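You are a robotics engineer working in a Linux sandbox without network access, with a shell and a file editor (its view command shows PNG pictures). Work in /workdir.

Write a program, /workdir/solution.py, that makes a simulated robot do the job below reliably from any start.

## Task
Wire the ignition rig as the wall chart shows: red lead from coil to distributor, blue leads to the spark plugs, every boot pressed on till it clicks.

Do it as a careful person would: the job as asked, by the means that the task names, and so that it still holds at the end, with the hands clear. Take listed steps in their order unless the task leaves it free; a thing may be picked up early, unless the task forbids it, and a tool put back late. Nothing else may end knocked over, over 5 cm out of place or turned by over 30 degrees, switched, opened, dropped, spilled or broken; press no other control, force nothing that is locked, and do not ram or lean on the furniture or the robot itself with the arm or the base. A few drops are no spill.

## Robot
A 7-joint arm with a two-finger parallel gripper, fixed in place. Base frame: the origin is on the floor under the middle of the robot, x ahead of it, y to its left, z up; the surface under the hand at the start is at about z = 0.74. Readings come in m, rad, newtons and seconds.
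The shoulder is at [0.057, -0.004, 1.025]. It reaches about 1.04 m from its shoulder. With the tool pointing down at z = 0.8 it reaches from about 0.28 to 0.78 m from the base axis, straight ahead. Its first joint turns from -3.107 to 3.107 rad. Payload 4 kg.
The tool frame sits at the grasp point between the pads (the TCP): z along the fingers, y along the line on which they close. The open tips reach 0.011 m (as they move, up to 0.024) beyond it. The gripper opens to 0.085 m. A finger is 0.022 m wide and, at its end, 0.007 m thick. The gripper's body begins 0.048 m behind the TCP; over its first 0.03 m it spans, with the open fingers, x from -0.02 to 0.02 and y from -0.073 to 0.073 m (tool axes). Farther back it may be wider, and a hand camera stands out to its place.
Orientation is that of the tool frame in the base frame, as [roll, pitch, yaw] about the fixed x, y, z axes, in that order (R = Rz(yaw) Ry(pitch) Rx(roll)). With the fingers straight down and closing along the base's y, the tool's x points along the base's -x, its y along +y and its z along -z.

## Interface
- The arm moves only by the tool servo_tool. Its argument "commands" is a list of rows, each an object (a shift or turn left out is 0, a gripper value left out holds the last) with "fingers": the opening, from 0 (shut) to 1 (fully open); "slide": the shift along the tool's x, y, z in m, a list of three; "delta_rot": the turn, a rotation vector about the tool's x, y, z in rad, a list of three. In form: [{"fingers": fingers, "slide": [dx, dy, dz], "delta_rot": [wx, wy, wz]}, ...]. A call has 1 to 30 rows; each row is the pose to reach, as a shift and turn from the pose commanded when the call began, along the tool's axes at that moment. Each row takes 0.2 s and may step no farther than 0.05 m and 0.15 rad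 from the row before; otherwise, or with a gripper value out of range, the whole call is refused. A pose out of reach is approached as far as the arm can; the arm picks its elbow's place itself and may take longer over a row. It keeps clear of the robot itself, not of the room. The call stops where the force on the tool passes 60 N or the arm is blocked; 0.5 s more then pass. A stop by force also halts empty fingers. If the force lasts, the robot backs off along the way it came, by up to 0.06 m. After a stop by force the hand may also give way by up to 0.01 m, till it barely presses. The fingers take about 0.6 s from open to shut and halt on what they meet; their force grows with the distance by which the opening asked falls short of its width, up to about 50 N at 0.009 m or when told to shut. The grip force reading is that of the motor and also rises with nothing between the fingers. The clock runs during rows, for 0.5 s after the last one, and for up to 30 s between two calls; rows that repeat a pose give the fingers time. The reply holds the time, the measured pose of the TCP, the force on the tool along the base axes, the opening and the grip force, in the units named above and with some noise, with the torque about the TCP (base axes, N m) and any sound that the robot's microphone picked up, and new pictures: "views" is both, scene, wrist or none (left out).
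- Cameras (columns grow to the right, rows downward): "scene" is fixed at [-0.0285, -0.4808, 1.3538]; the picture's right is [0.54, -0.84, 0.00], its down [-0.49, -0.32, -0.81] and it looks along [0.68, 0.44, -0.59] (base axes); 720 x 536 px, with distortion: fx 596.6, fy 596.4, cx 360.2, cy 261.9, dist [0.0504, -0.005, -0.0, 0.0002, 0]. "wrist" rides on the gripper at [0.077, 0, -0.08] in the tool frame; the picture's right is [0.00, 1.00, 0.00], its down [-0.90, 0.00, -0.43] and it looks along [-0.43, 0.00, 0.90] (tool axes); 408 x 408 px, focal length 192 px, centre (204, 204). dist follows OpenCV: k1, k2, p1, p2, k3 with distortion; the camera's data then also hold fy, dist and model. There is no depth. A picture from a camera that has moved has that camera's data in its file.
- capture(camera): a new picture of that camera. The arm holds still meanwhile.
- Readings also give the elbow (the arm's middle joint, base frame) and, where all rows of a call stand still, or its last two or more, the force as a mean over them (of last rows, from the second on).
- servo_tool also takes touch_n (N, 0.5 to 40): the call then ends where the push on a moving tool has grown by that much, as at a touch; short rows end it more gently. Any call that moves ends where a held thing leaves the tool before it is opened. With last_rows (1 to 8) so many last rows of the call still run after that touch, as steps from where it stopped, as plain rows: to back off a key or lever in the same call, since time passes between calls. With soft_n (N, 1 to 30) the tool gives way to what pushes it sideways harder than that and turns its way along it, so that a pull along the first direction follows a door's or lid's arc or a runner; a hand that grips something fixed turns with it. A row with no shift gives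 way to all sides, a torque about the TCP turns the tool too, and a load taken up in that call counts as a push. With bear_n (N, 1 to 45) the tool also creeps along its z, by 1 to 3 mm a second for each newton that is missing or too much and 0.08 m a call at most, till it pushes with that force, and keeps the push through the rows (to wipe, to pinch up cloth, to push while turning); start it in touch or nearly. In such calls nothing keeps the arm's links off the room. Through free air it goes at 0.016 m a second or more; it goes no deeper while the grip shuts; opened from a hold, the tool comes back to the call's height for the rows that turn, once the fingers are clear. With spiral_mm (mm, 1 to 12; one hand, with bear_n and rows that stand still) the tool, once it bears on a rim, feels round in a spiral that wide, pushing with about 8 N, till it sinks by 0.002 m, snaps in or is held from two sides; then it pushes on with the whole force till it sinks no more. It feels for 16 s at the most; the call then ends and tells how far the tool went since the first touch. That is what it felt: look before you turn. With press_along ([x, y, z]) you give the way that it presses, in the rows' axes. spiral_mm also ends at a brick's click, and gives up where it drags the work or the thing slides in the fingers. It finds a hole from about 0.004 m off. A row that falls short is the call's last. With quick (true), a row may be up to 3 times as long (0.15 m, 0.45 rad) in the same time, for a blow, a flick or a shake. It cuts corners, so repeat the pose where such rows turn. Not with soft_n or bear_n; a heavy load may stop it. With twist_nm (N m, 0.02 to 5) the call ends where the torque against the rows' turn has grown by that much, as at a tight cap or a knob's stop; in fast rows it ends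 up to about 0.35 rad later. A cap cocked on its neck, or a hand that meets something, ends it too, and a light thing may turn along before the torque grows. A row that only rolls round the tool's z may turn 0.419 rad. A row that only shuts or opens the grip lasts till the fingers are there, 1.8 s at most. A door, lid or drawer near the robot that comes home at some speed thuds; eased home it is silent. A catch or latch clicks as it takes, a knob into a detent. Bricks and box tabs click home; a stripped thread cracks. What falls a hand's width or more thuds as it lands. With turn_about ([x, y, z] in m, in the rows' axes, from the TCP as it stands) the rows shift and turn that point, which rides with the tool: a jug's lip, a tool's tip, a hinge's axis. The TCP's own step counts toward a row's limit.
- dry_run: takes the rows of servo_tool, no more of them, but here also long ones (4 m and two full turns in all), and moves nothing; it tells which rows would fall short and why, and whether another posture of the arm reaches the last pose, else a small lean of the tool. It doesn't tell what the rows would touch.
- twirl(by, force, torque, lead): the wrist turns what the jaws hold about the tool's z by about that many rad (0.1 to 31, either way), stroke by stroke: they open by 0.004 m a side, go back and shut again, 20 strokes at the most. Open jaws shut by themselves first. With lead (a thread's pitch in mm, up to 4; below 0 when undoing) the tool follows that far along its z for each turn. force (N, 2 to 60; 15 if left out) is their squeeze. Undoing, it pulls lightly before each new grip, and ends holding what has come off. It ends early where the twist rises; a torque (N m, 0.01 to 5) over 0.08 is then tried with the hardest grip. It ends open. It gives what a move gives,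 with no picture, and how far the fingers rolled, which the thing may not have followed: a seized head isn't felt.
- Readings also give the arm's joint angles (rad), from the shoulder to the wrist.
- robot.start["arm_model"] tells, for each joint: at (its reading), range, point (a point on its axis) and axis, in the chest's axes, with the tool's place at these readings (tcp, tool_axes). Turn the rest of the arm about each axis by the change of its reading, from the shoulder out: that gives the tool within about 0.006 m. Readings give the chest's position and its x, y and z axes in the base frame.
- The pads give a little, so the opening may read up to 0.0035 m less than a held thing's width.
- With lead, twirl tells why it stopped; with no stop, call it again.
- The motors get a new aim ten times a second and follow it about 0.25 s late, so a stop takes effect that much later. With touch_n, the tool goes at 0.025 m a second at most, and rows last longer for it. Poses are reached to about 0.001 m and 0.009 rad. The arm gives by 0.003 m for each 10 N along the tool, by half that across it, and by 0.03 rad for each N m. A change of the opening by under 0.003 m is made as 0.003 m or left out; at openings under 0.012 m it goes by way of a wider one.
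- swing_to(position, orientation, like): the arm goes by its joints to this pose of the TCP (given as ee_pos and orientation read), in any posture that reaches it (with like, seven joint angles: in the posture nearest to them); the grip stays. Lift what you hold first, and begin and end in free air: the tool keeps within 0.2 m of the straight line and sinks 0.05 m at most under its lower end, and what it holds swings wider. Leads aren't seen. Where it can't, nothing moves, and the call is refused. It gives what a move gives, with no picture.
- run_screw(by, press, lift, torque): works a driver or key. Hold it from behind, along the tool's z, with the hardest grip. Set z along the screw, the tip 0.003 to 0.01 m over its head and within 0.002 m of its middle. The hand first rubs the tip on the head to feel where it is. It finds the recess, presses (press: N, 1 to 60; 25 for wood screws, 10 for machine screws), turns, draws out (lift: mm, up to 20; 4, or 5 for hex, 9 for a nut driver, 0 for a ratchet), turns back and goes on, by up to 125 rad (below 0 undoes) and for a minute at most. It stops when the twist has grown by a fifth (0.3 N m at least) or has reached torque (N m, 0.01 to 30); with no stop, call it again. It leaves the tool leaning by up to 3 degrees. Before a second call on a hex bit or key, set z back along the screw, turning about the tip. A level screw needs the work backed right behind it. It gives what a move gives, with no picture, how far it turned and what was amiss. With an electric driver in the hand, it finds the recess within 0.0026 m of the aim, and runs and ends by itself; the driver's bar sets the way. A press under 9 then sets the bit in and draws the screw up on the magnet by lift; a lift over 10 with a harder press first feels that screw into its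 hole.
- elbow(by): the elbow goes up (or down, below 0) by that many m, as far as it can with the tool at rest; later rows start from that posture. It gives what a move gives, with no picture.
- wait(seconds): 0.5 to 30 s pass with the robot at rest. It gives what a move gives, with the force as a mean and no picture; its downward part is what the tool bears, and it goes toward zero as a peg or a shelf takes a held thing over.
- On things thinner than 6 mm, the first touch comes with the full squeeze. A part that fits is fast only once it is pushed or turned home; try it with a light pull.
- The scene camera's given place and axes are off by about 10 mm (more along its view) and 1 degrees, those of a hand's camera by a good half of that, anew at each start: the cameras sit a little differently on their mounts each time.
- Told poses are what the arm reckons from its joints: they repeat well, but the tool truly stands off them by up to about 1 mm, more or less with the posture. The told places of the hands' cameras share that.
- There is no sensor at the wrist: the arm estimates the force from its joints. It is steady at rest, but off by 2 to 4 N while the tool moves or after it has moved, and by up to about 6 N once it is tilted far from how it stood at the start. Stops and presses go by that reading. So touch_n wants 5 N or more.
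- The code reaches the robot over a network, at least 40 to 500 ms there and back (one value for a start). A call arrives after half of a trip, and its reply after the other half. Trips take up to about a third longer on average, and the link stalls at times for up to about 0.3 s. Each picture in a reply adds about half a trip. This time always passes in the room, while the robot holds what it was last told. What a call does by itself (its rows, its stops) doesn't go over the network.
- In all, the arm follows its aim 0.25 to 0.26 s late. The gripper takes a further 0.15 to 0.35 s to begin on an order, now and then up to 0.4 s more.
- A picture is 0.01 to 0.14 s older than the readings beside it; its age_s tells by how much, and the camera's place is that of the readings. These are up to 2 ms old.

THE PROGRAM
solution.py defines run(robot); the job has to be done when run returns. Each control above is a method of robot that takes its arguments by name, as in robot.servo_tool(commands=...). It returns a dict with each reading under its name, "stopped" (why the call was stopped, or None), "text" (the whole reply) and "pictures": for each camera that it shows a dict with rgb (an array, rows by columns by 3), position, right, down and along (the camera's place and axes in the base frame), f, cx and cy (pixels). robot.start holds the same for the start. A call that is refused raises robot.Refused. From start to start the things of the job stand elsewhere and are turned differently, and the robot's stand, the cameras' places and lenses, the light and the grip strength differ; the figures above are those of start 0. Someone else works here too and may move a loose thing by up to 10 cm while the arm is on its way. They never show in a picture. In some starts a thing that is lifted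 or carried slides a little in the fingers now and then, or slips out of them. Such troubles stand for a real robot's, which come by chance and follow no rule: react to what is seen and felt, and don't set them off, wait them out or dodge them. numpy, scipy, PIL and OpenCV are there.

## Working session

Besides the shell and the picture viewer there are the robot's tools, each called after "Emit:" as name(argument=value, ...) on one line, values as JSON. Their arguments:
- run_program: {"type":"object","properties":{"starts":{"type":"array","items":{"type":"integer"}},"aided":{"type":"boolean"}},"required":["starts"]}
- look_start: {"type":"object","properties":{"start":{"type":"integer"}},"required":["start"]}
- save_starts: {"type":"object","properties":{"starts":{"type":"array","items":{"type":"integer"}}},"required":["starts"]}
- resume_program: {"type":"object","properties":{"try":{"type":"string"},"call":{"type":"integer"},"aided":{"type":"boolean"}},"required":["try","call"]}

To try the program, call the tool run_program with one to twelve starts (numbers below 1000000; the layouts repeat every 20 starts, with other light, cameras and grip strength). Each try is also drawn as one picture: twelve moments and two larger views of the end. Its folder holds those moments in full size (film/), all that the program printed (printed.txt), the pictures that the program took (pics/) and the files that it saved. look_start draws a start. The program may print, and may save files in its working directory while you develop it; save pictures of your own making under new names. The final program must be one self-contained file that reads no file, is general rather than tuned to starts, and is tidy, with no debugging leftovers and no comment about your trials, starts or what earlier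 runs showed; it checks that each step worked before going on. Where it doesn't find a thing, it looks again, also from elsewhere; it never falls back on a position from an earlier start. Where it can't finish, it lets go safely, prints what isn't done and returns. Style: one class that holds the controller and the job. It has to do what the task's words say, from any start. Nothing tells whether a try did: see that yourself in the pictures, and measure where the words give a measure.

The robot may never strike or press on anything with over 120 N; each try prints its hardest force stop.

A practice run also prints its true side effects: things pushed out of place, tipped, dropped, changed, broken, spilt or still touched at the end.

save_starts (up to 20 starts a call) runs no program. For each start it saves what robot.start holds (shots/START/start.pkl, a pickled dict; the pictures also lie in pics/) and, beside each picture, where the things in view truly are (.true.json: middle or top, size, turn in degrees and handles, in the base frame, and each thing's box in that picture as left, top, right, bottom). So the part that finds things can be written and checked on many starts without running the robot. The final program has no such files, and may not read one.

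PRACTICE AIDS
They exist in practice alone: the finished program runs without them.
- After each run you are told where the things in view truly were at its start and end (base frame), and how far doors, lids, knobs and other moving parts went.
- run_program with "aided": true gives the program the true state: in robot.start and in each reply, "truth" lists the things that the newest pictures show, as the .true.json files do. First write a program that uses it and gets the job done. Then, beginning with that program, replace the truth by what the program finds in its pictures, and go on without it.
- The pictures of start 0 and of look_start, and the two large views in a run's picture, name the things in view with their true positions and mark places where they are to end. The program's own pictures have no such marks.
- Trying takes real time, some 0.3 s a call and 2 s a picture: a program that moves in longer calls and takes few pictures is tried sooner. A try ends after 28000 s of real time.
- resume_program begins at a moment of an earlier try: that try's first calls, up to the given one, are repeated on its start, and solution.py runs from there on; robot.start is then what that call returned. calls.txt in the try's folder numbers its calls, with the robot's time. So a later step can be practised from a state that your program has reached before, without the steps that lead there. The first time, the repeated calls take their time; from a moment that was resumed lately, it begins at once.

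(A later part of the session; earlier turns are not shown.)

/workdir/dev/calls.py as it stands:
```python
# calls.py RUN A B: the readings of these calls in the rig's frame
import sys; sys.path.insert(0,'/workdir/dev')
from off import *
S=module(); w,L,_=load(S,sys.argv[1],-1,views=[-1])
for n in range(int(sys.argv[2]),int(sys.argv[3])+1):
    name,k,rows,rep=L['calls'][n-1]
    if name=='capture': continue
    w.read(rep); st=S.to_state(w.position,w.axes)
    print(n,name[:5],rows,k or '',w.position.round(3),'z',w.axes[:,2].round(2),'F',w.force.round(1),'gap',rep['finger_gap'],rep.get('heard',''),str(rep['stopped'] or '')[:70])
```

```bash
cd /workdir; ls runs | tail -5; ls runs/015_start15; cat runs/015_start15/log.txt | tail -30; tail -15 runs/015_start15/calls.txt; cat src/z_test.py
```

```text
014_start15
014_start18
014_start2
014_start4
015_start15
calls.txt
film
film.png
log.pkl
log.txt
pics
printed.txt
solution.py
[0 t=1125 cpu=1] joints [ 0.291  0.449  1.817  1.785  2.69  -1.607 -2.553]
[1 t=1127 cpu=2]    route 2.55 0.0 1.0 [ 0.3  0.4  1.9  1.5  2.7 -1.9 -2.6] [ 0.5  0.7  1.7  1.6  1.8 -1.  -2.2] top 1.19
[3 t=1139 cpu=2] swung [-0.5  0.2  0.   1.6 -0.   0.5  0. ] [-0.2625  0.0118  1.1596]
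[3 t=1139 cpu=2] joints [-0.511  0.199  0.026  1.597 -0.016  0.506  0.014]
[3 t=1139 cpu=2]    route 1.76 0.0 1.0 [-0.5  0.2  0.   1.6 -0.   0.5  0. ] [-0.1  0.4  0.   1.4  0.3  1.4 -0.1] top 1.16
[5 t=1143 cpu=2]    route 1.78 0.0 1.0 [-0.1  0.4  0.1  1.4  0.4  1.4 -0.1] [-1.   0.4  0.4  1.7 -0.4  1.4 -0.2] top 1.04
[8 t=1150 cpu=2] joints [-1.019  0.36   0.428  1.71  -0.382  1.353 -0.182]
417 1110.7 s servo_tool
418 1111.7 s servo_tool
419 1111.9 s capture
420 1113.4 s servo_tool
421 1115.2 s servo_tool
422 1115.5 s capture
423 1125.0 s servo_tool
424 1126.6 s servo_tool
425 1131.1 s servo_tool
426 1139.0 s swing_to
427 1142.9 s servo_tool
428 1143.2 s capture
429 1146.7 s servo_tool
430 1150.0 s servo_tool
431 1150.3 s capture

    def note(self, *words):
        pass

    def work(self):
        self.front, self.wall = -0.148, 0.334
        self.set_frame(PLACE)
        self.note("joints", self.joints)
        self.shift(0.1 * UP)
        self.go_to_rest()
        self.note("joints", self.joints)
        self.views = []
        self.look(MARKS, 2, ranges=(0.3, 0.45))
        self.note("joints", self.joints)


PLACE = [0.333014718030935, -0.3010699571302986, 0.000302862034358406, 3.1418955751031956]
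```

```bash
cd /workdir; cat src/a_head.py src/b_motion.py
```

```text
"""Wire the ignition rig as the wall chart shows.

Work is done in the rig's frame: x runs along the board from the coil to plug 4, y points to the wall,
z is the height over the floor. A boot is given by its mouth and by its axis, which points out of the mouth.
"""
from functools import reduce
from itertools import product
from types import SimpleNamespace as Record

import cv2
import numpy as np
from scipy.optimize import least_squares, linear_sum_assignment
from scipy.spatial import cKDTree
from scipy.spatial.transform import Rotation

UP = np.array([0.0, 0.0, 1.0])
RING = np.array([(np.cos(angle), np.sin(angle), 0.0) for angle in np.radians(np.arange(0, 360, 20))])

# The bench and the rig that is bolted to it.
BENCH_TOP, BENCH_END = 0.74, 0.59
CAP_X, COIL_X, TOWER = -0.067, -0.202, 0.0226
POSTS = {                                                   # the tops of the posts, numbered as on the chart
    "coil": (COIL_X, 0.0, 0.8495), "centre tower": (CAP_X, 0.0, 0.8495),
    "tower 1": (CAP_X - TOWER, -TOWER, 0.8413), "tower 2": (CAP_X + TOWER, -TOWER, 0.8413),
    "tower 3": (CAP_X - TOWER, TOWER, 0.8413), "tower 4": (CAP_X + TOWER, TOWER, 0.8413),
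    "plug 1": (0.048, 0.0, 0.8225), "plug 2": (0.103, 0.0, 0.8225),
    "plug 3": (0.158, 0.0, 0.8225), "plug 4": (0.213, 0.0, 0.8225),
}
POSTS = {name: np.array(top) for name, top in POSTS.items()}
BOLTS = np.array([(x, y, 0.7515) for x in (-0.243, 0.243) for y in (-0.052, 0.052)])
MARKS = np.vstack([BOLTS, [top for name, top in POSTS.items() if "plug" not in name]])
BOXES = [(-0.257, 0.257, 0.065, 0.748), (0.019, 0.242, 0.027, 0.782)]        # from x, to x, half depth, top
DRUMS = ([(CAP_X, 0.0, 0.043, 0.823), (COIL_X, 0.0, 0.026, 0.836)]           # x, y, radius, top
         + [(x, y, 0.006, z) for x, y, z in POSTS.values()]
         + [(x, y, 0.0105, z - (0.033 if "plug" in name else 0.014)) for name, (x, y, z) in POSTS.items()])

# The leads, in the order of work. Each goes on the first post named, then on the second.
WIRING = [("red", "coil", "centre tower"), ("blue", "tower 1", "plug 1"), ("blue", "tower 2", "plug 2"),
          ("blue", "tower 3", "plug 3"), ("blue", "tower 4", "plug 4")]
PARTNER = {a: b for _, *posts in WIRING for a, b in (posts, posts[::-1])}
CORD_LENGTH = {"red": 0.287, "blue": 0.431}
CORD_RADIUS, BOOT_RADIUS = 0.0035, 0.0095
SHORT, LONG = 0.028, 0.046
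WOOD = np.array([1.0, 0.82, 0.59])                          # the bench's colour in white light

# The hand.
FULL_GAP, GRIP_GAP, PINCH_GAP, RELEASE_GAP = 0.085, 0.0178, 0.0058, 0.029
OPENINGS = [(0.036, 0.0), (0.028, 0.3)]                     # openings to take a boot with, and their risk
SKEWS = [(0.0, 0.024), (0.45, 0.03), (0.8, 0.046), (1.05, 0.07)]       # angles to pinch a cord at, and their openings
STAND_OFF = 0.05                                            # from this far the hand goes straight to a boot
PADS = 18                                                   # so many of the hand's spheres make up the pads
CAMERA = np.array([0.077, 0.0, -0.08])
CAMERA_AXES = np.array([[0.0, 1.0, 0.0], [-0.9027, 0.0, -0.4303], [-0.4303, 0.0, 0.9027]])
CLEAR_ROWS = 232                                            # picture rows that the fingers leave free
BARE_TOOL = Record(offset=np.zeros(3), axes=np.eye(3))
REST = np.array([0.0, 0.2, 0.0, 1.6, 0.0, 0.5, 0.0])        # a plain posture, with the hand high over the rig


class Trouble(Exception):
    """A step that did not work out."""


def unit(v):
    v = np.asarray(v, float)
    return v / np.maximum(np.linalg.norm(v, axis=-1, keepdims=True), 1e-12)


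def dot(a, b):
    return (a * b).sum(-1)


def wrap(angle):
    return (angle + np.pi) % (2 * np.pi) - np.pi


def heading(angle):
    return np.stack([np.cos(angle), np.sin(angle), np.zeros_like(angle)], -1)


def turn(vector):
    """Rotation matrices of rotation vectors."""
    vector = np.asarray(vector, float)
    return Rotation.from_rotvec(vector.reshape(-1, 3)).as_matrix().reshape(vector.shape + (3,))


def turn_vector(matrix):
    return Rotation.from_matrix(matrix.reshape(-1, 3, 3)).as_rotvec().reshape(matrix.shape[:-1])


def transposed(matrix):
    return np.swapaxes(matrix, -1, -2)


def apply(matrix, vector):
    return (matrix @ np.asarray(vector)[..., None])[..., 0]


def frame(z, x):
    """Axes with this z, and with their x as near to the given one as can be."""
    z, x = np.broadcast_arrays(unit(z), x)
    x = unit(x - z * dot(x, z)[..., None])
    return np.stack([x, np.cross(z, x), z], -1)


def shortest_turn(a, b):
    """The rotation vector that takes direction a to direction b."""
    axis = np.cross(a, b)
    return unit(axis) * np.arctan2(np.linalg.norm(axis, axis=-1), dot(a, b))[..., None]


def to_state(position, axes):
    """A tool pose as six numbers that interpolate well: place, lean from straight down, twist."""
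    lean = shortest_turn(-UP, axes[..., 2])
    side = apply(turn(-lean), axes[..., 0])
    return np.concatenate([position, lean[..., :2], azimuth(side)[..., None]], -1)


def from_state(state):
    lean = np.concatenate([state[..., 3:5], np.zeros_like(state[..., :1])], -1)
    return state[..., :3], turn(lean) @ frame(-UP, heading(state[..., 5]))


def grid(*axes):
    return np.stack(np.meshgrid(*axes, indexing="ij"), -1).reshape(-1, len(axes))


def resample(points, spacing):
    run = np.r_[0, np.cumsum(np.linalg.norm(np.diff(points, axis=0), axis=1))]
    at = np.linspace(0, run[-1], max(2, int(round(run[-1] / spacing)) + 1))
    return np.stack([np.interp(at, run, column) for column in points.T], -1)


def sample(image, pixels):
    """Values of an image at pixel positions of any shape."""
    flat = np.asarray(pixels, np.float32).reshape(-1, 2)
    count = len(flat)
    flat = np.concatenate([flat, np.zeros((1024 - count % 1024, 2), np.float32)]).reshape(-1, 1024, 2)
    values = cv2.remap(image, flat, None, cv2.INTER_LINEAR, borderMode=cv2.BORDER_CONSTANT)
    return values.reshape(-1, *image.shape[2:])[:count].reshape(pixels.shape[:-1] + image.shape[2:])


def project(view, points):
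    """Pixels and depths of points in a view."""
    local = (points - view.position) @ view.axes.T
    depth = local[..., 2]
    pixels = local[..., :2] / np.maximum(depth, 1e-3)[..., None] * view.f + view.centre
    return np.where(depth[..., None] > 0.01, np.clip(pixels, -999, 9999), -999), depth


def hand_spheres(gap):
    """The hand as spheres in the tool's frame: x, y, z, radius. The pads come first."""
    tip, inner = finger_reach(gap), gap / 2
    finger = [(x, inner + 0.0035, tip - back, 0.0035) for x in (-0.008, 0.0, 0.008) for back in (0.003, 0.011, 0.02)]
    finger += [(x, inner + 0.0065, tip - 0.032, 0.0065) for x in (-0.006, 0.006)]
    finger += [(x, inner + 0.012, tip - 0.049, 0.011) for x in (-0.008, 0.008)]
    finger += [(0.0, 0.6 * inner + 0.028, -0.048, 0.016), (0.0, 0.3 * inner + 0.044, -0.072, 0.016)]
    both = [(x, side * y, z, radius) for x, y, z, radius in finger for side in (-1, 1)]
    body = [(0, 0, -0.068, 0.024), (0, -0.025, -0.088, 0.028), (0, 0.025, -0.088, 0.028), (0, 0, -0.118, 0.042),
            (-0.045, 0, -0.118, 0.025), (0.083, 0, -0.093, 0.024), (0.055, 0, -0.11, 0.014),
            (0.055, -0.025, -0.158, 0.026), (0.055, 0.025, -0.158, 0.026)]
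    return np.array(both + body + [(0, 0, -back, 0.048) for back in (0.16, 0.21, 0.26, 0.31)])


def holds(length):
    """Ways to hold a boot, as tool poses in a frame at its mouth: z along its axis, x towards the hand.

    A length of 0 stands for a point of a cord.
    """
    depths = (0.005, 0.0075, 0.011) if length else (0.002, 0.005, 0.011)
    slant, side, depth = grid(np.radians([28, 34, 42, 50, 60, 70, 80, 90]), (1, -1), depths).T
    slant, side, depth = (column[(slant > 0.85) | (side > 0) & (slant > 0.7 * (length == 0))] for column in (slant, side, depth))
    sine, cosine, zero = np.sin(slant), np.cos(slant), np.zeros_like(slant)
    axes = frame(np.c_[-sine, zero, cosine], side[:, None] * np.c_[cosine, zero, sine])
    behind = 0.022 * sine + (0.012 if length == LONG else 0.001) if length else 0.011 * sine ** 4
    offsets = np.c_[-depth, zero, -behind] - apply(axes, np.c_[-0.011 * side, zero, zero + finger_reach(GRIP_GAP)])
    costs = 130 * (0.011 - depth) + (0.4 * abs(slant - 0.65) if length else cosine) + 0.2 * (side < 0)
    return Record(offset=offsets, axes=axes, cost=costs, depth=depth)


def held_pose(hold, mouth, axes):
    """The tool's pose for a boot's pose."""
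    return mouth + apply(axes, hold.offset), axes @ hold.axes


def arch(start, start_way, end, end_way, length):
    """The rough shape of a stiff cord that leaves its two ends in these directions."""
    t = np.linspace(0, 1, 40)[:, None]
    handles = np.linspace(0.02, 0.7 * length, 20)[:, None, None]
    curves = ((1 - t) ** 3 * start + 3 * (1 - t) ** 2 * t * (start + handles * start_way)
              + 3 * (1 - t) * t ** 2 * (end + handles * end_way) + t ** 3 * end)
    return curves[abs(np.linalg.norm(np.diff(curves, axis=1), axis=2).sum(1) - length).argmin()]


def off_board(points):
    """How far points are from the rig's board, seen from above."""
    return np.maximum(abs(points[..., 0]) - BOXES[0][1], abs(points[..., 1]) - BOXES[0][2])


def other_boot(cord, boot):
    return cord.boots[cord.boots[0] is boot]


def lag(gap):
    """How much deeper the hand has to go for widely opened fingertips to stand where closed ones will."""
    return finger_reach(0.03) - finger_reach(gap) if gap > 0.04 else 0.0


def azimuth(v):
    return np.arctan2(v[..., 1], v[..., 0])


def finger_reach(gap):
    """How far the fingertips stand beyond the tool's centre point."""
    return np.interp(gap, (0.0, 0.02, 0.04, 0.06, 0.085), (0.0243, 0.0236, 0.0216, 0.018, 0.011))


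class IgnitionWirer:
    def __init__(self, robot):
        self.robot = robot
        self.random = np.random.default_rng(0)
        self.mount = np.zeros(6)                            # the hand camera's shift and turn on its mount
        self.front, self.wall = -0.12, 0.30                 # cautious limits until the bench has been measured
        self.bench_measured = False
        self.views = []
        self.cords, self.boots = [], []
        self.guesses = []                                   # where a cord that has not been seen yet may be
        self.seated = []                                    # the posts that have their boot
        self.grip = None
        self.clicked = self.popped = False                  # whether a boot has been heard to go on, or to come off
        self.tried = []                                     # the places where the hand has gone for a lead
        self.detours = 0                                    # leads moved aside since the last boot went on
        self.reply = robot.start
        self.gap = self.reply["finger_gap"]
        self.set_frame(np.zeros(4))

    # ------------------------------------------------------------------ the arm

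    def set_frame(self, place):
        """Work from now on in the frame of a rig at this x, y, height offset and yaw."""
        self.place = np.array(place, float)
        self.origin, self.rig_axes = self.place[:3], turn(self.place[3] * UP)
        start, model = self.robot.start, self.robot.start["arm_model"]
        chest = np.array(start["chest axes"]) @ self.rig_axes
        offset = (start["chest position"] - self.origin) @ self.rig_axes
        self.joint_zero, self.joint_range = np.array(model["at"]), np.array(model["range"])
        self.joint_points = np.array(model["point"]) @ chest + offset
        self.joint_axes = unit(np.array(model["axis"]) @ chest)
        tool_axes = np.array(model["tool_axes"]) @ chest
        self.tool_zero = (np.array(model["tcp"]) @ chest + offset, frame(tool_axes[2], tool_axes[0]))
        self.shoulder = self.joint_points[1]
        self.read(self.reply)
        self.take_stock()

    def read(self, reply):
        self.reply = reply
        self.position = (np.array(reply["ee_pos"]) - self.origin) @ self.rig_axes
        self.axes = self.rig_axes.T @ Rotation.from_euler("xyz", reply["orientation"]).as_matrix()
        self.force = np.array(reply.get("mean force", reply["contact_force"])) @ self.rig_axes
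        self.joints = np.array(reply["joint angles"])
        self.clicked |= "snap" in str(reply.get("heard"))
        self.popped |= "pop" in str(reply.get("heard"))

    def forward(self, joints):
        """The tool's poses, the joints' points and the joints' axes for many sets of joint angles."""
        axes, shift = np.eye(3)[None], np.zeros((len(joints), 3))
        points, directions = [], []
        for point, axis, angle in zip(self.joint_points, self.joint_axes, (joints - self.joint_zero).T):
            points.append(axes @ point + shift)
            axes = axes @ turn(angle[:, None] * axis)
            directions.append(axes @ axis)
            shift = points[-1] - axes @ point
        return axes @ self.tool_zero[0] + shift, axes @ self.tool_zero[1], np.stack(points, 1), np.stack(directions, 1)

    def track(self, joints, position, axes, rounds=3):
        """Step the joints to the poses by the least motion, as the arm does. Gives joints, miss and elbow."""
        low, high = self.joint_range[:, 0] + 0.04, self.joint_range[:, 1] - 0.04
        low[3] = max(low[3], 0.25)
        for _ in range(rounds):
            at, turned, points, directions = self.forward(joints)
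            miss = np.c_[position - at, 0.3 * turn_vector(axes @ transposed(turned))]
            jacobian = transposed(np.concatenate([np.cross(directions, at[:, None] - points), 0.3 * directions], -1))
            for _ in range(2):
                gram = jacobian @ transposed(jacobian) + 2e-4 * np.eye(6)
                step = (transposed(jacobian) @ np.linalg.solve(gram, miss[..., None]))[..., 0]
                jacobian = jacobian * ~(((joints + step < low) & (step < 0)) | ((joints + step > high) & (step > 0)))[:, None]
            step *= np.minimum(1, 0.35 / np.maximum(abs(step).max(1, keepdims=True), 1e-9))
            joints = np.clip(joints + step, low, high)
        return joints, np.linalg.norm(miss, axis=1), points[:, 3]

    def posture(self, position, axes):
        """The arm at these poses with its elbow up: its strain (over 0 is too much), roll, elbow and forward lean."""
        upper = np.linalg.norm(self.joint_points[3] - self.shoulder)
        fore = np.linalg.norm(self.joint_points[5] - self.joint_points[3])
        along = axes[..., 2]
        wrist = position - np.linalg.norm(self.tool_zero[0] - self.joint_points[5]) * along
        span = np.linalg.norm(wrist - self.shoulder, axis=-1)
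        line = frame(wrist - self.shoulder, UP)
        out = np.clip((span ** 2 + upper ** 2 - fore ** 2) / (2 * span), -upper, upper)
        elbow = self.shoulder + out[..., None] * line[..., 2] + np.sqrt(upper ** 2 - out ** 2)[..., None] * line[..., 0]
        forearm = unit(wrist - elbow)
        bend = shortest_turn(forearm, along)
        top = apply(turn(bend), np.cross(line[..., 1], forearm))
        roll = np.arctan2(dot(axes[..., 1], top), dot(axes[..., 0], top))
        flat = np.linalg.norm((position - self.shoulder)[..., :2], axis=-1)
        strain = np.max([(span - (upper + fore - 0.017)) * 10, (0.29 - span) * 10, (0.24 - flat) * 10,
                         np.linalg.norm(bend, axis=-1) - 1.88, abs(roll) - 2.75], axis=0)
        lean = dot(unit(elbow - self.shoulder), unit(line[..., 2] * [1, 1, 0]))
        return Record(strain=strain, roll=roll, elbow=elbow, lean=lean)

    def servo(self, rows, **options):
        try:
            self.read(self.robot.servo_tool(commands=rows, **options))
        except self.robot.Refused as refusal:
            raise Trouble(f"a move was refused: {refusal}")
        return self.reply

    def follow(self, states, speed=0.04, gap=None, rest=0, **options):
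        """Take the tool through these states, easing in and out. Tells whether it got to the last."""
        way = np.vstack([to_state(*self.aim), np.reshape(states, (-1, 6))])
        way[:, 5] = np.unwrap(way[:, 5])
        steps = np.diff(way, axis=0)
        rows_needed = np.maximum(np.linalg.norm(steps[:, :3], axis=1) / speed,
                                 (np.linalg.norm(steps[:, 3:5], axis=1) + abs(steps[:, 5])) / min(0.135, 4.5 * speed))
        run = np.r_[0, np.cumsum(rows_needed + 1e-9)]
        weights = np.ones(int(np.ceil(run[-1])) + (run[-1] > 1.5))
        weights[[0, -1]] = 0.5 if len(weights) > 2 else 1.0
        at = np.r_[np.cumsum(weights) / weights.sum() * run[-1], [run[-1]] * rest]
        return self.run_rows(*from_state(np.stack([np.interp(at, run, column) for column in way.T], -1)), gap, **options)

    def run_rows(self, positions, axes, gap=None, **options):
        """Take the tool through these poses, one to a row. Tells whether it got to the last."""
        if gap is not None:
            self.gap = gap
        for chunk in np.array_split(np.arange(len(positions)), (len(positions) + 21) // 22):
            rows = [{"slide": ((positions[i] - self.aim[0]) @ self.aim[1]).tolist(),
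                     "delta_rot": turn_vector(self.aim[1].T @ axes[i]).tolist()} for i in chunk]
            if gap is not None:
                rows[0]["fingers"] = gap / FULL_GAP
            self.servo(rows, **options)
            self.aim = (positions[chunk[-1]], axes[chunk[-1]])
            if self.reply["stopped"] or "out of reach" in self.reply["text"]:
                self.take_stock()
                return False
        return True

    def take_stock(self):
        """Reckon further moves from the measured pose, so that small errors do not add up."""
        self.aim = (self.position, self.axes)

    def shift(self, offset, **options):
        return self.follow(to_state(self.aim[0] + offset, self.aim[1]), **options)

    def set_gap(self, gap):
        self.gap = gap
        return self.servo([{"fingers": gap / FULL_GAP}])["finger_gap"]

    # ------------------------------------------------------------------ keeping clear

    def furniture_distance(self, points):
        x, y, z = points[..., 0], points[..., 1], points[..., 2]
        distance = np.minimum(z - BENCH_TOP, self.wall - y - 0.015 * np.clip((z - 0.78) / 0.03, 0, 1))
        near = (z < 0.93) & (abs(y) < 0.15) & (abs(x) < 0.34)
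        x, y, z = x[near], y[near], z[near]
        outside = [(np.maximum(np.maximum(left - x, x - right), abs(y) - half), top) for left, right, half, top in BOXES]
        outside += [(np.hypot(x - cx, y - cy) - radius, top) for cx, cy, radius, top in DRUMS]
        gaps = [np.where((side > 0) & (z > top), np.hypot(side, z - top), np.maximum(side, z - top))
                for side, top in outside]
        distance[near] = np.minimum(distance[near], np.min(gaps, axis=0))
        return distance

    @staticmethod
    def cloud(parts):
        """A function that gives the distance of points from the nearest of these lines of points."""
        tree = cKDTree(np.vstack([np.full((1, 3), 9.0)] + list(parts)))
        return lambda points: np.minimum(tree.query(points, distance_upper_bound=0.12)[0], 0.12)

    @staticmethod
    def boot_core(boot):
        return boot.mouth - np.linspace(0.005, boot.length - 0.009, 5)[:, None] * boot.axis

    def obstacles(self, boot=None, cord=None):
        """Distance functions for the seated boots, the loose boots and the cords, but for this boot or lead."""
        skipped = [boot] + (cord.boots if cord else [])
        loose = [other for other in self.boots if other.post is None and not any(other is own for own in skipped)]
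        lines = [other.points for other in self.cords if other is not cord] + self.guesses
        return (self.cloud(self.boot_core(self.seated_boot(post)) for post in self.seated),
                self.cloud(self.boot_core(other) for other in loose),
                self.cloud(resample(line, 0.004) for line in lines))

    def clearances(self, position, axes, spheres, obstacles):
        """For each pose, and each sphere and the forearm: the gap to what is fixed, and to what gives way."""
        wrist = position - 0.31 * axes[..., 2]
        forearm = wrist[..., None, :] + np.array([[0.15], [0.3], [0.5]]) * (self.posture(position, axes).elbow - wrist)[..., None, :]
        centres = np.concatenate([position[..., None, :] + spheres[:, :3] @ transposed(axes), forearm], -2)
        radii = np.r_[spheres[:, 3], [0.055] * 3]
        seated, loose, cords = obstacles
        hard = np.minimum(self.furniture_distance(centres), seated(centres) - BOOT_RADIUS)
        soft = np.minimum(loose(centres) - BOOT_RADIUS, cords(centres) - CORD_RADIUS)
        return hard - radii, soft - radii

    def plan_route(self, start, goals, spheres, obstacles, hold=BARE_TOOL, penalty=None):
        """Tool states on the best way found from the start to one of the goals, or None.

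        Start and goals are states of the tool, or of the boot if a hold is given.
        """
        count = 80
        ways = np.zeros((count, 4, 6))
        ways[:, 0], ways[:, 3] = start, goals[np.arange(count) % len(goals)]
        boldness = np.clip(np.linspace(-0.05, 1, count), 0, 1)[:, None]
        shares = np.sort(self.random.uniform(-0.3, 1.3, (count, 2, 2)), axis=1).clip(0, 1)
        ways[:, 1:3] = start + np.repeat(shares, 3, axis=2) * (ways[:, 3:] - start)
        ways[:, 1:3, 2] += boldness * self.random.uniform(0.0, 0.35, (count, 1))
        ways[:, 1:3, :2] += boldness[..., None] * self.random.normal(0, 0.07, (count, 2, 2))
        outward = unit((ways[:, 1:3, :3] - self.shoulder) * [1, 1, 0])
        ways[:, 1:3, 3:5] += (boldness * self.random.uniform(-0.2, 0.7, (count, 2)))[..., None] * outward[..., 1::-1] * [1, -1]
        for spread in (1.0, 0.6, 0.4, 0.0):
            states, cost, risk = self.rate_ways(ways, spheres, obstacles, hold)
            if penalty:
                risk = risk + penalty(states)
            order = np.argsort(cost + risk)
            if risk[order[0]] < 0.05 or not spread:
                break
            ways = np.tile(ways[order[:8]], (count // 8, 1, 1))
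            ways[8:, 1:3] += spread * self.random.normal(0, [0.035, 0.035, 0.035, 0.15, 0.15, 0.25], (count - 8, 2, 6))
        self.note("   route", round(cost[order[0]], 2), round(risk[order[0]], 2), spread, self.joints.round(1), self.predicted[order[0]].round(1), "top", states[order[0], :, 2].max().round(2))
        if risk[order[0]] > 50:
            return None
        return to_state(*held_pose(hold, *from_state(states[order[0]])))

    def rate_ways(self, ways, spheres, obstacles, hold):
        """Closely spaced states along each way, its effort, and its risk, which is over 100 if it cannot be gone."""
        legs = np.diff(ways, axis=1)
        lengths = np.linalg.norm(legs[..., :3], axis=-1) + 0.2 * np.linalg.norm(legs[..., 3:], axis=-1) + 1e-6
        run = np.c_[np.zeros(len(ways)), np.cumsum(lengths, axis=1)]
        steps = np.linspace(0, 1, int(np.clip(np.median(run[:, -1]) / 0.02, 12, 60)))
        states = transposed(np.array([[np.interp(steps * r[-1], r, column) for column in way.T] for r, way in zip(run, ways)]))
        position, axes = held_pose(hold, *from_state(states))

        hard, soft = self.clearances(position, axes, spheres, obstacles)
        ends = np.minimum(hard[:, :1], hard[:, -1:])
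        fault = np.clip(np.minimum(ends - 0.002, 0.008) - hard, 0, None).max((1, 2))
        closeness = 200 * np.clip(np.minimum(ends, 0.03) - hard, 0, None).max(-1)
        closeness += 400 * np.clip(np.clip(np.minimum(soft[:, :1], soft[:, -1:]), 0.006, 0.022) - soft, 0, None).max(-1)
        joints, straight = np.tile(self.joints, (len(ways), 1)), np.zeros(len(ways))
        for step in range(1, len(steps)):
            joints, miss, elbow = self.track(joints, position[:, step], axes[:, step])
            fault = np.max([fault, miss - 0.012, 0.1 - self.furniture_distance(elbow)], axis=0)
            straight = np.max([straight, 0.35 - abs(joints[:, 1]), 0.3 - abs(joints[:, 5])], axis=0)
        wound = abs(joints[:, 4] + joints[:, 6] - self.posture(position[:, -1], axes[:, -1]).roll) > np.pi
        fault = np.max([fault, self.track(joints, position[:, -1], axes[:, -1])[1] - 0.002, 0.01 * wound], axis=0)
        awkward = np.clip(abs(joints[:, [2, 4, 6]]) - [0.8, 1.7, 2.6], 0, None) @ [0.6, 1.5, 1.5] + 1.5 * straight
        effort = run[:, -1] + ways[..., 2].max(1) + awkward
        self.predicted = joints
        return states, effort, closeness.mean(1) * run[:, -1] + (fault > 0) * (100 + 1000 * fault)

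    def raise_elbow(self):
        """Bring the elbow back over the line from the shoulder to the wrist."""
        if abs(self.joints[2]) > 0.55 and self.joints[1] > 0 and self.posture(self.position, self.axes).lean > 0.2:
            try:
                self.read(self.robot.elbow(by=0.3))
            except self.robot.Refused:
                pass

    def go_to_rest(self):
        """Take the hand well clear of the rig and its leads, and swing the arm into its plain posture."""
        like = np.r_[azimuth(self.rig_axes @ (np.array([-0.3, 0.04, 0.0]) - self.shoulder)), REST[1:]]
        (position,), (axes,), _, _ = self.forward(like[None])
        try:
            self.travel(position, axes)
        except Trouble:
            self.shift(max(position[2] - self.position[2], 0.0) * UP, speed=0.03)
        if abs(self.joints - like)[[2, 4, 6]].max() > 1.0:
            try:
                self.read(self.robot.swing_to(position=(self.origin + self.rig_axes @ position).tolist(), like=like.tolist(),
                                              orientation=Rotation.from_matrix(self.rig_axes @ axes).as_euler("xyz").tolist()))
            except self.robot.Refused as refusal:
                self.note("SWING REFUSED", refusal)
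            self.note("swung", self.joints.round(1), self.position)
            self.take_stock()

    def unwind(self):
        if abs(self.joints[2]) > 1.25 or abs(self.joints[4]) > 2.0 or abs(self.joints[4] + self.joints[6]) > 3.4:
            self.note("UNWIND", self.joints.round(1))
            self.go_to_rest()

    def travel(self, position, axes, gap=None, rest=1):
        """Take the empty hand to this pose."""
        spheres = hand_spheres(max(self.gap, gap or 0))
        for _ in range(2):
            start, goals = to_state(*self.aim), np.tile(to_state(position, axes), (2, 1))
            twist = wrap(goals[0, 5] - start[5])
            goals[:, 5] = start[5] + twist - [0, np.copysign(2 * np.pi, twist)]
            route = self.plan_route(start, goals, spheres, self.obstacles())
            arrived = route is not None and self.follow(route, speed=0.048, gap=gap, rest=rest)
            self.raise_elbow()
            self.take_stock()
            if arrived:
                return
        raise Trouble("no way to a pose")
```

```bash
cd /workdir; cat runs/015_start15/printed.txt; python3 dev/calls.py 015_start15 0 9; cat runs/015_start15/calls.txt | grep -v "servo_tool$" | grep -v capture | head -40; ls runs/015_start15/film
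```

```text
1 servo 4  [ 0.084 -0.068  1.163] z [-0.02 -0.12 -0.99] F [-1.2 -2.   0.4] gap 0.0287  
2 servo 17  [-0.263  0.012  1.158] z [-0.64  0.38 -0.67] F [ 0.8 -1.2  0.7] gap 0.0287  
3 swing 0 {'position': [0.59599259479449, -0.3128602138555105, 1.159689420536447], 'like': [-0.5303923391110674, 0.2, 0.0, 1.6, 0.0, 0.5, 0.0], 'orientation': [3.1414692724719537, -0.8418126980799087, -0.5302729200315719]} [-0.262  0.012  1.16 ] z [-0.64  0.38 -0.67] F [-0.5  0.3  0.3] gap 0.0287  
4 servo 14  [-0.166 -0.119  1.036] z [ 0.1   0.35 -0.93] F [ 0.6 -1.2  2. ] gap 0.0287  
6 servo 12  [-0.119 -0.092  1.027] z [-0.1  -0.06 -0.99] F [-1.1 -2.   1. ] gap 0.0287  
7 servo 12  [0.112 0.033 0.982] z [-0.19 -0.25 -0.95] F [-0.3 -3.2  1.9] gap 0.0287  
1 5.1 s elbow
3 9.2 s elbow
10 24.8 s elbow
21 48.4 s elbow
95 236.9 s elbow
103 265.4 s elbow
106 276.4 s elbow
115 297.3 s elbow
128 337.0 s elbow
131 348.0 s elbow
135 360.1 s elbow
136 378.6 s swing_to
142 393.8 s elbow
181 482.7 s elbow
205 553.7 s elbow
239 619.5 s elbow
242 625.2 s elbow
249 648.1 s elbow
278 709.8 s elbow
281 717.0 s elbow
328 857.3 s elbow
346 902.3 s elbow
365 952.3 s elbow
411 1080.3 s elbow
426 1139.0 s swing_to
00_0s.png
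01_43s.png
02_85s.png
03_140s.png
04_181s.png
05_264s.png
06_337s.png
07_472s.png
08_584s.png
09_826s.png
10_987s.png
11_1151s.pngTraceback (most recent call last):
  File "/workdir/dev/calls.py", line 6, in <module>
    name,k,rows,rep=L['calls'][n-1]
                    ~~~~~~~~~~^^^^^
IndexError: list index out of range
```

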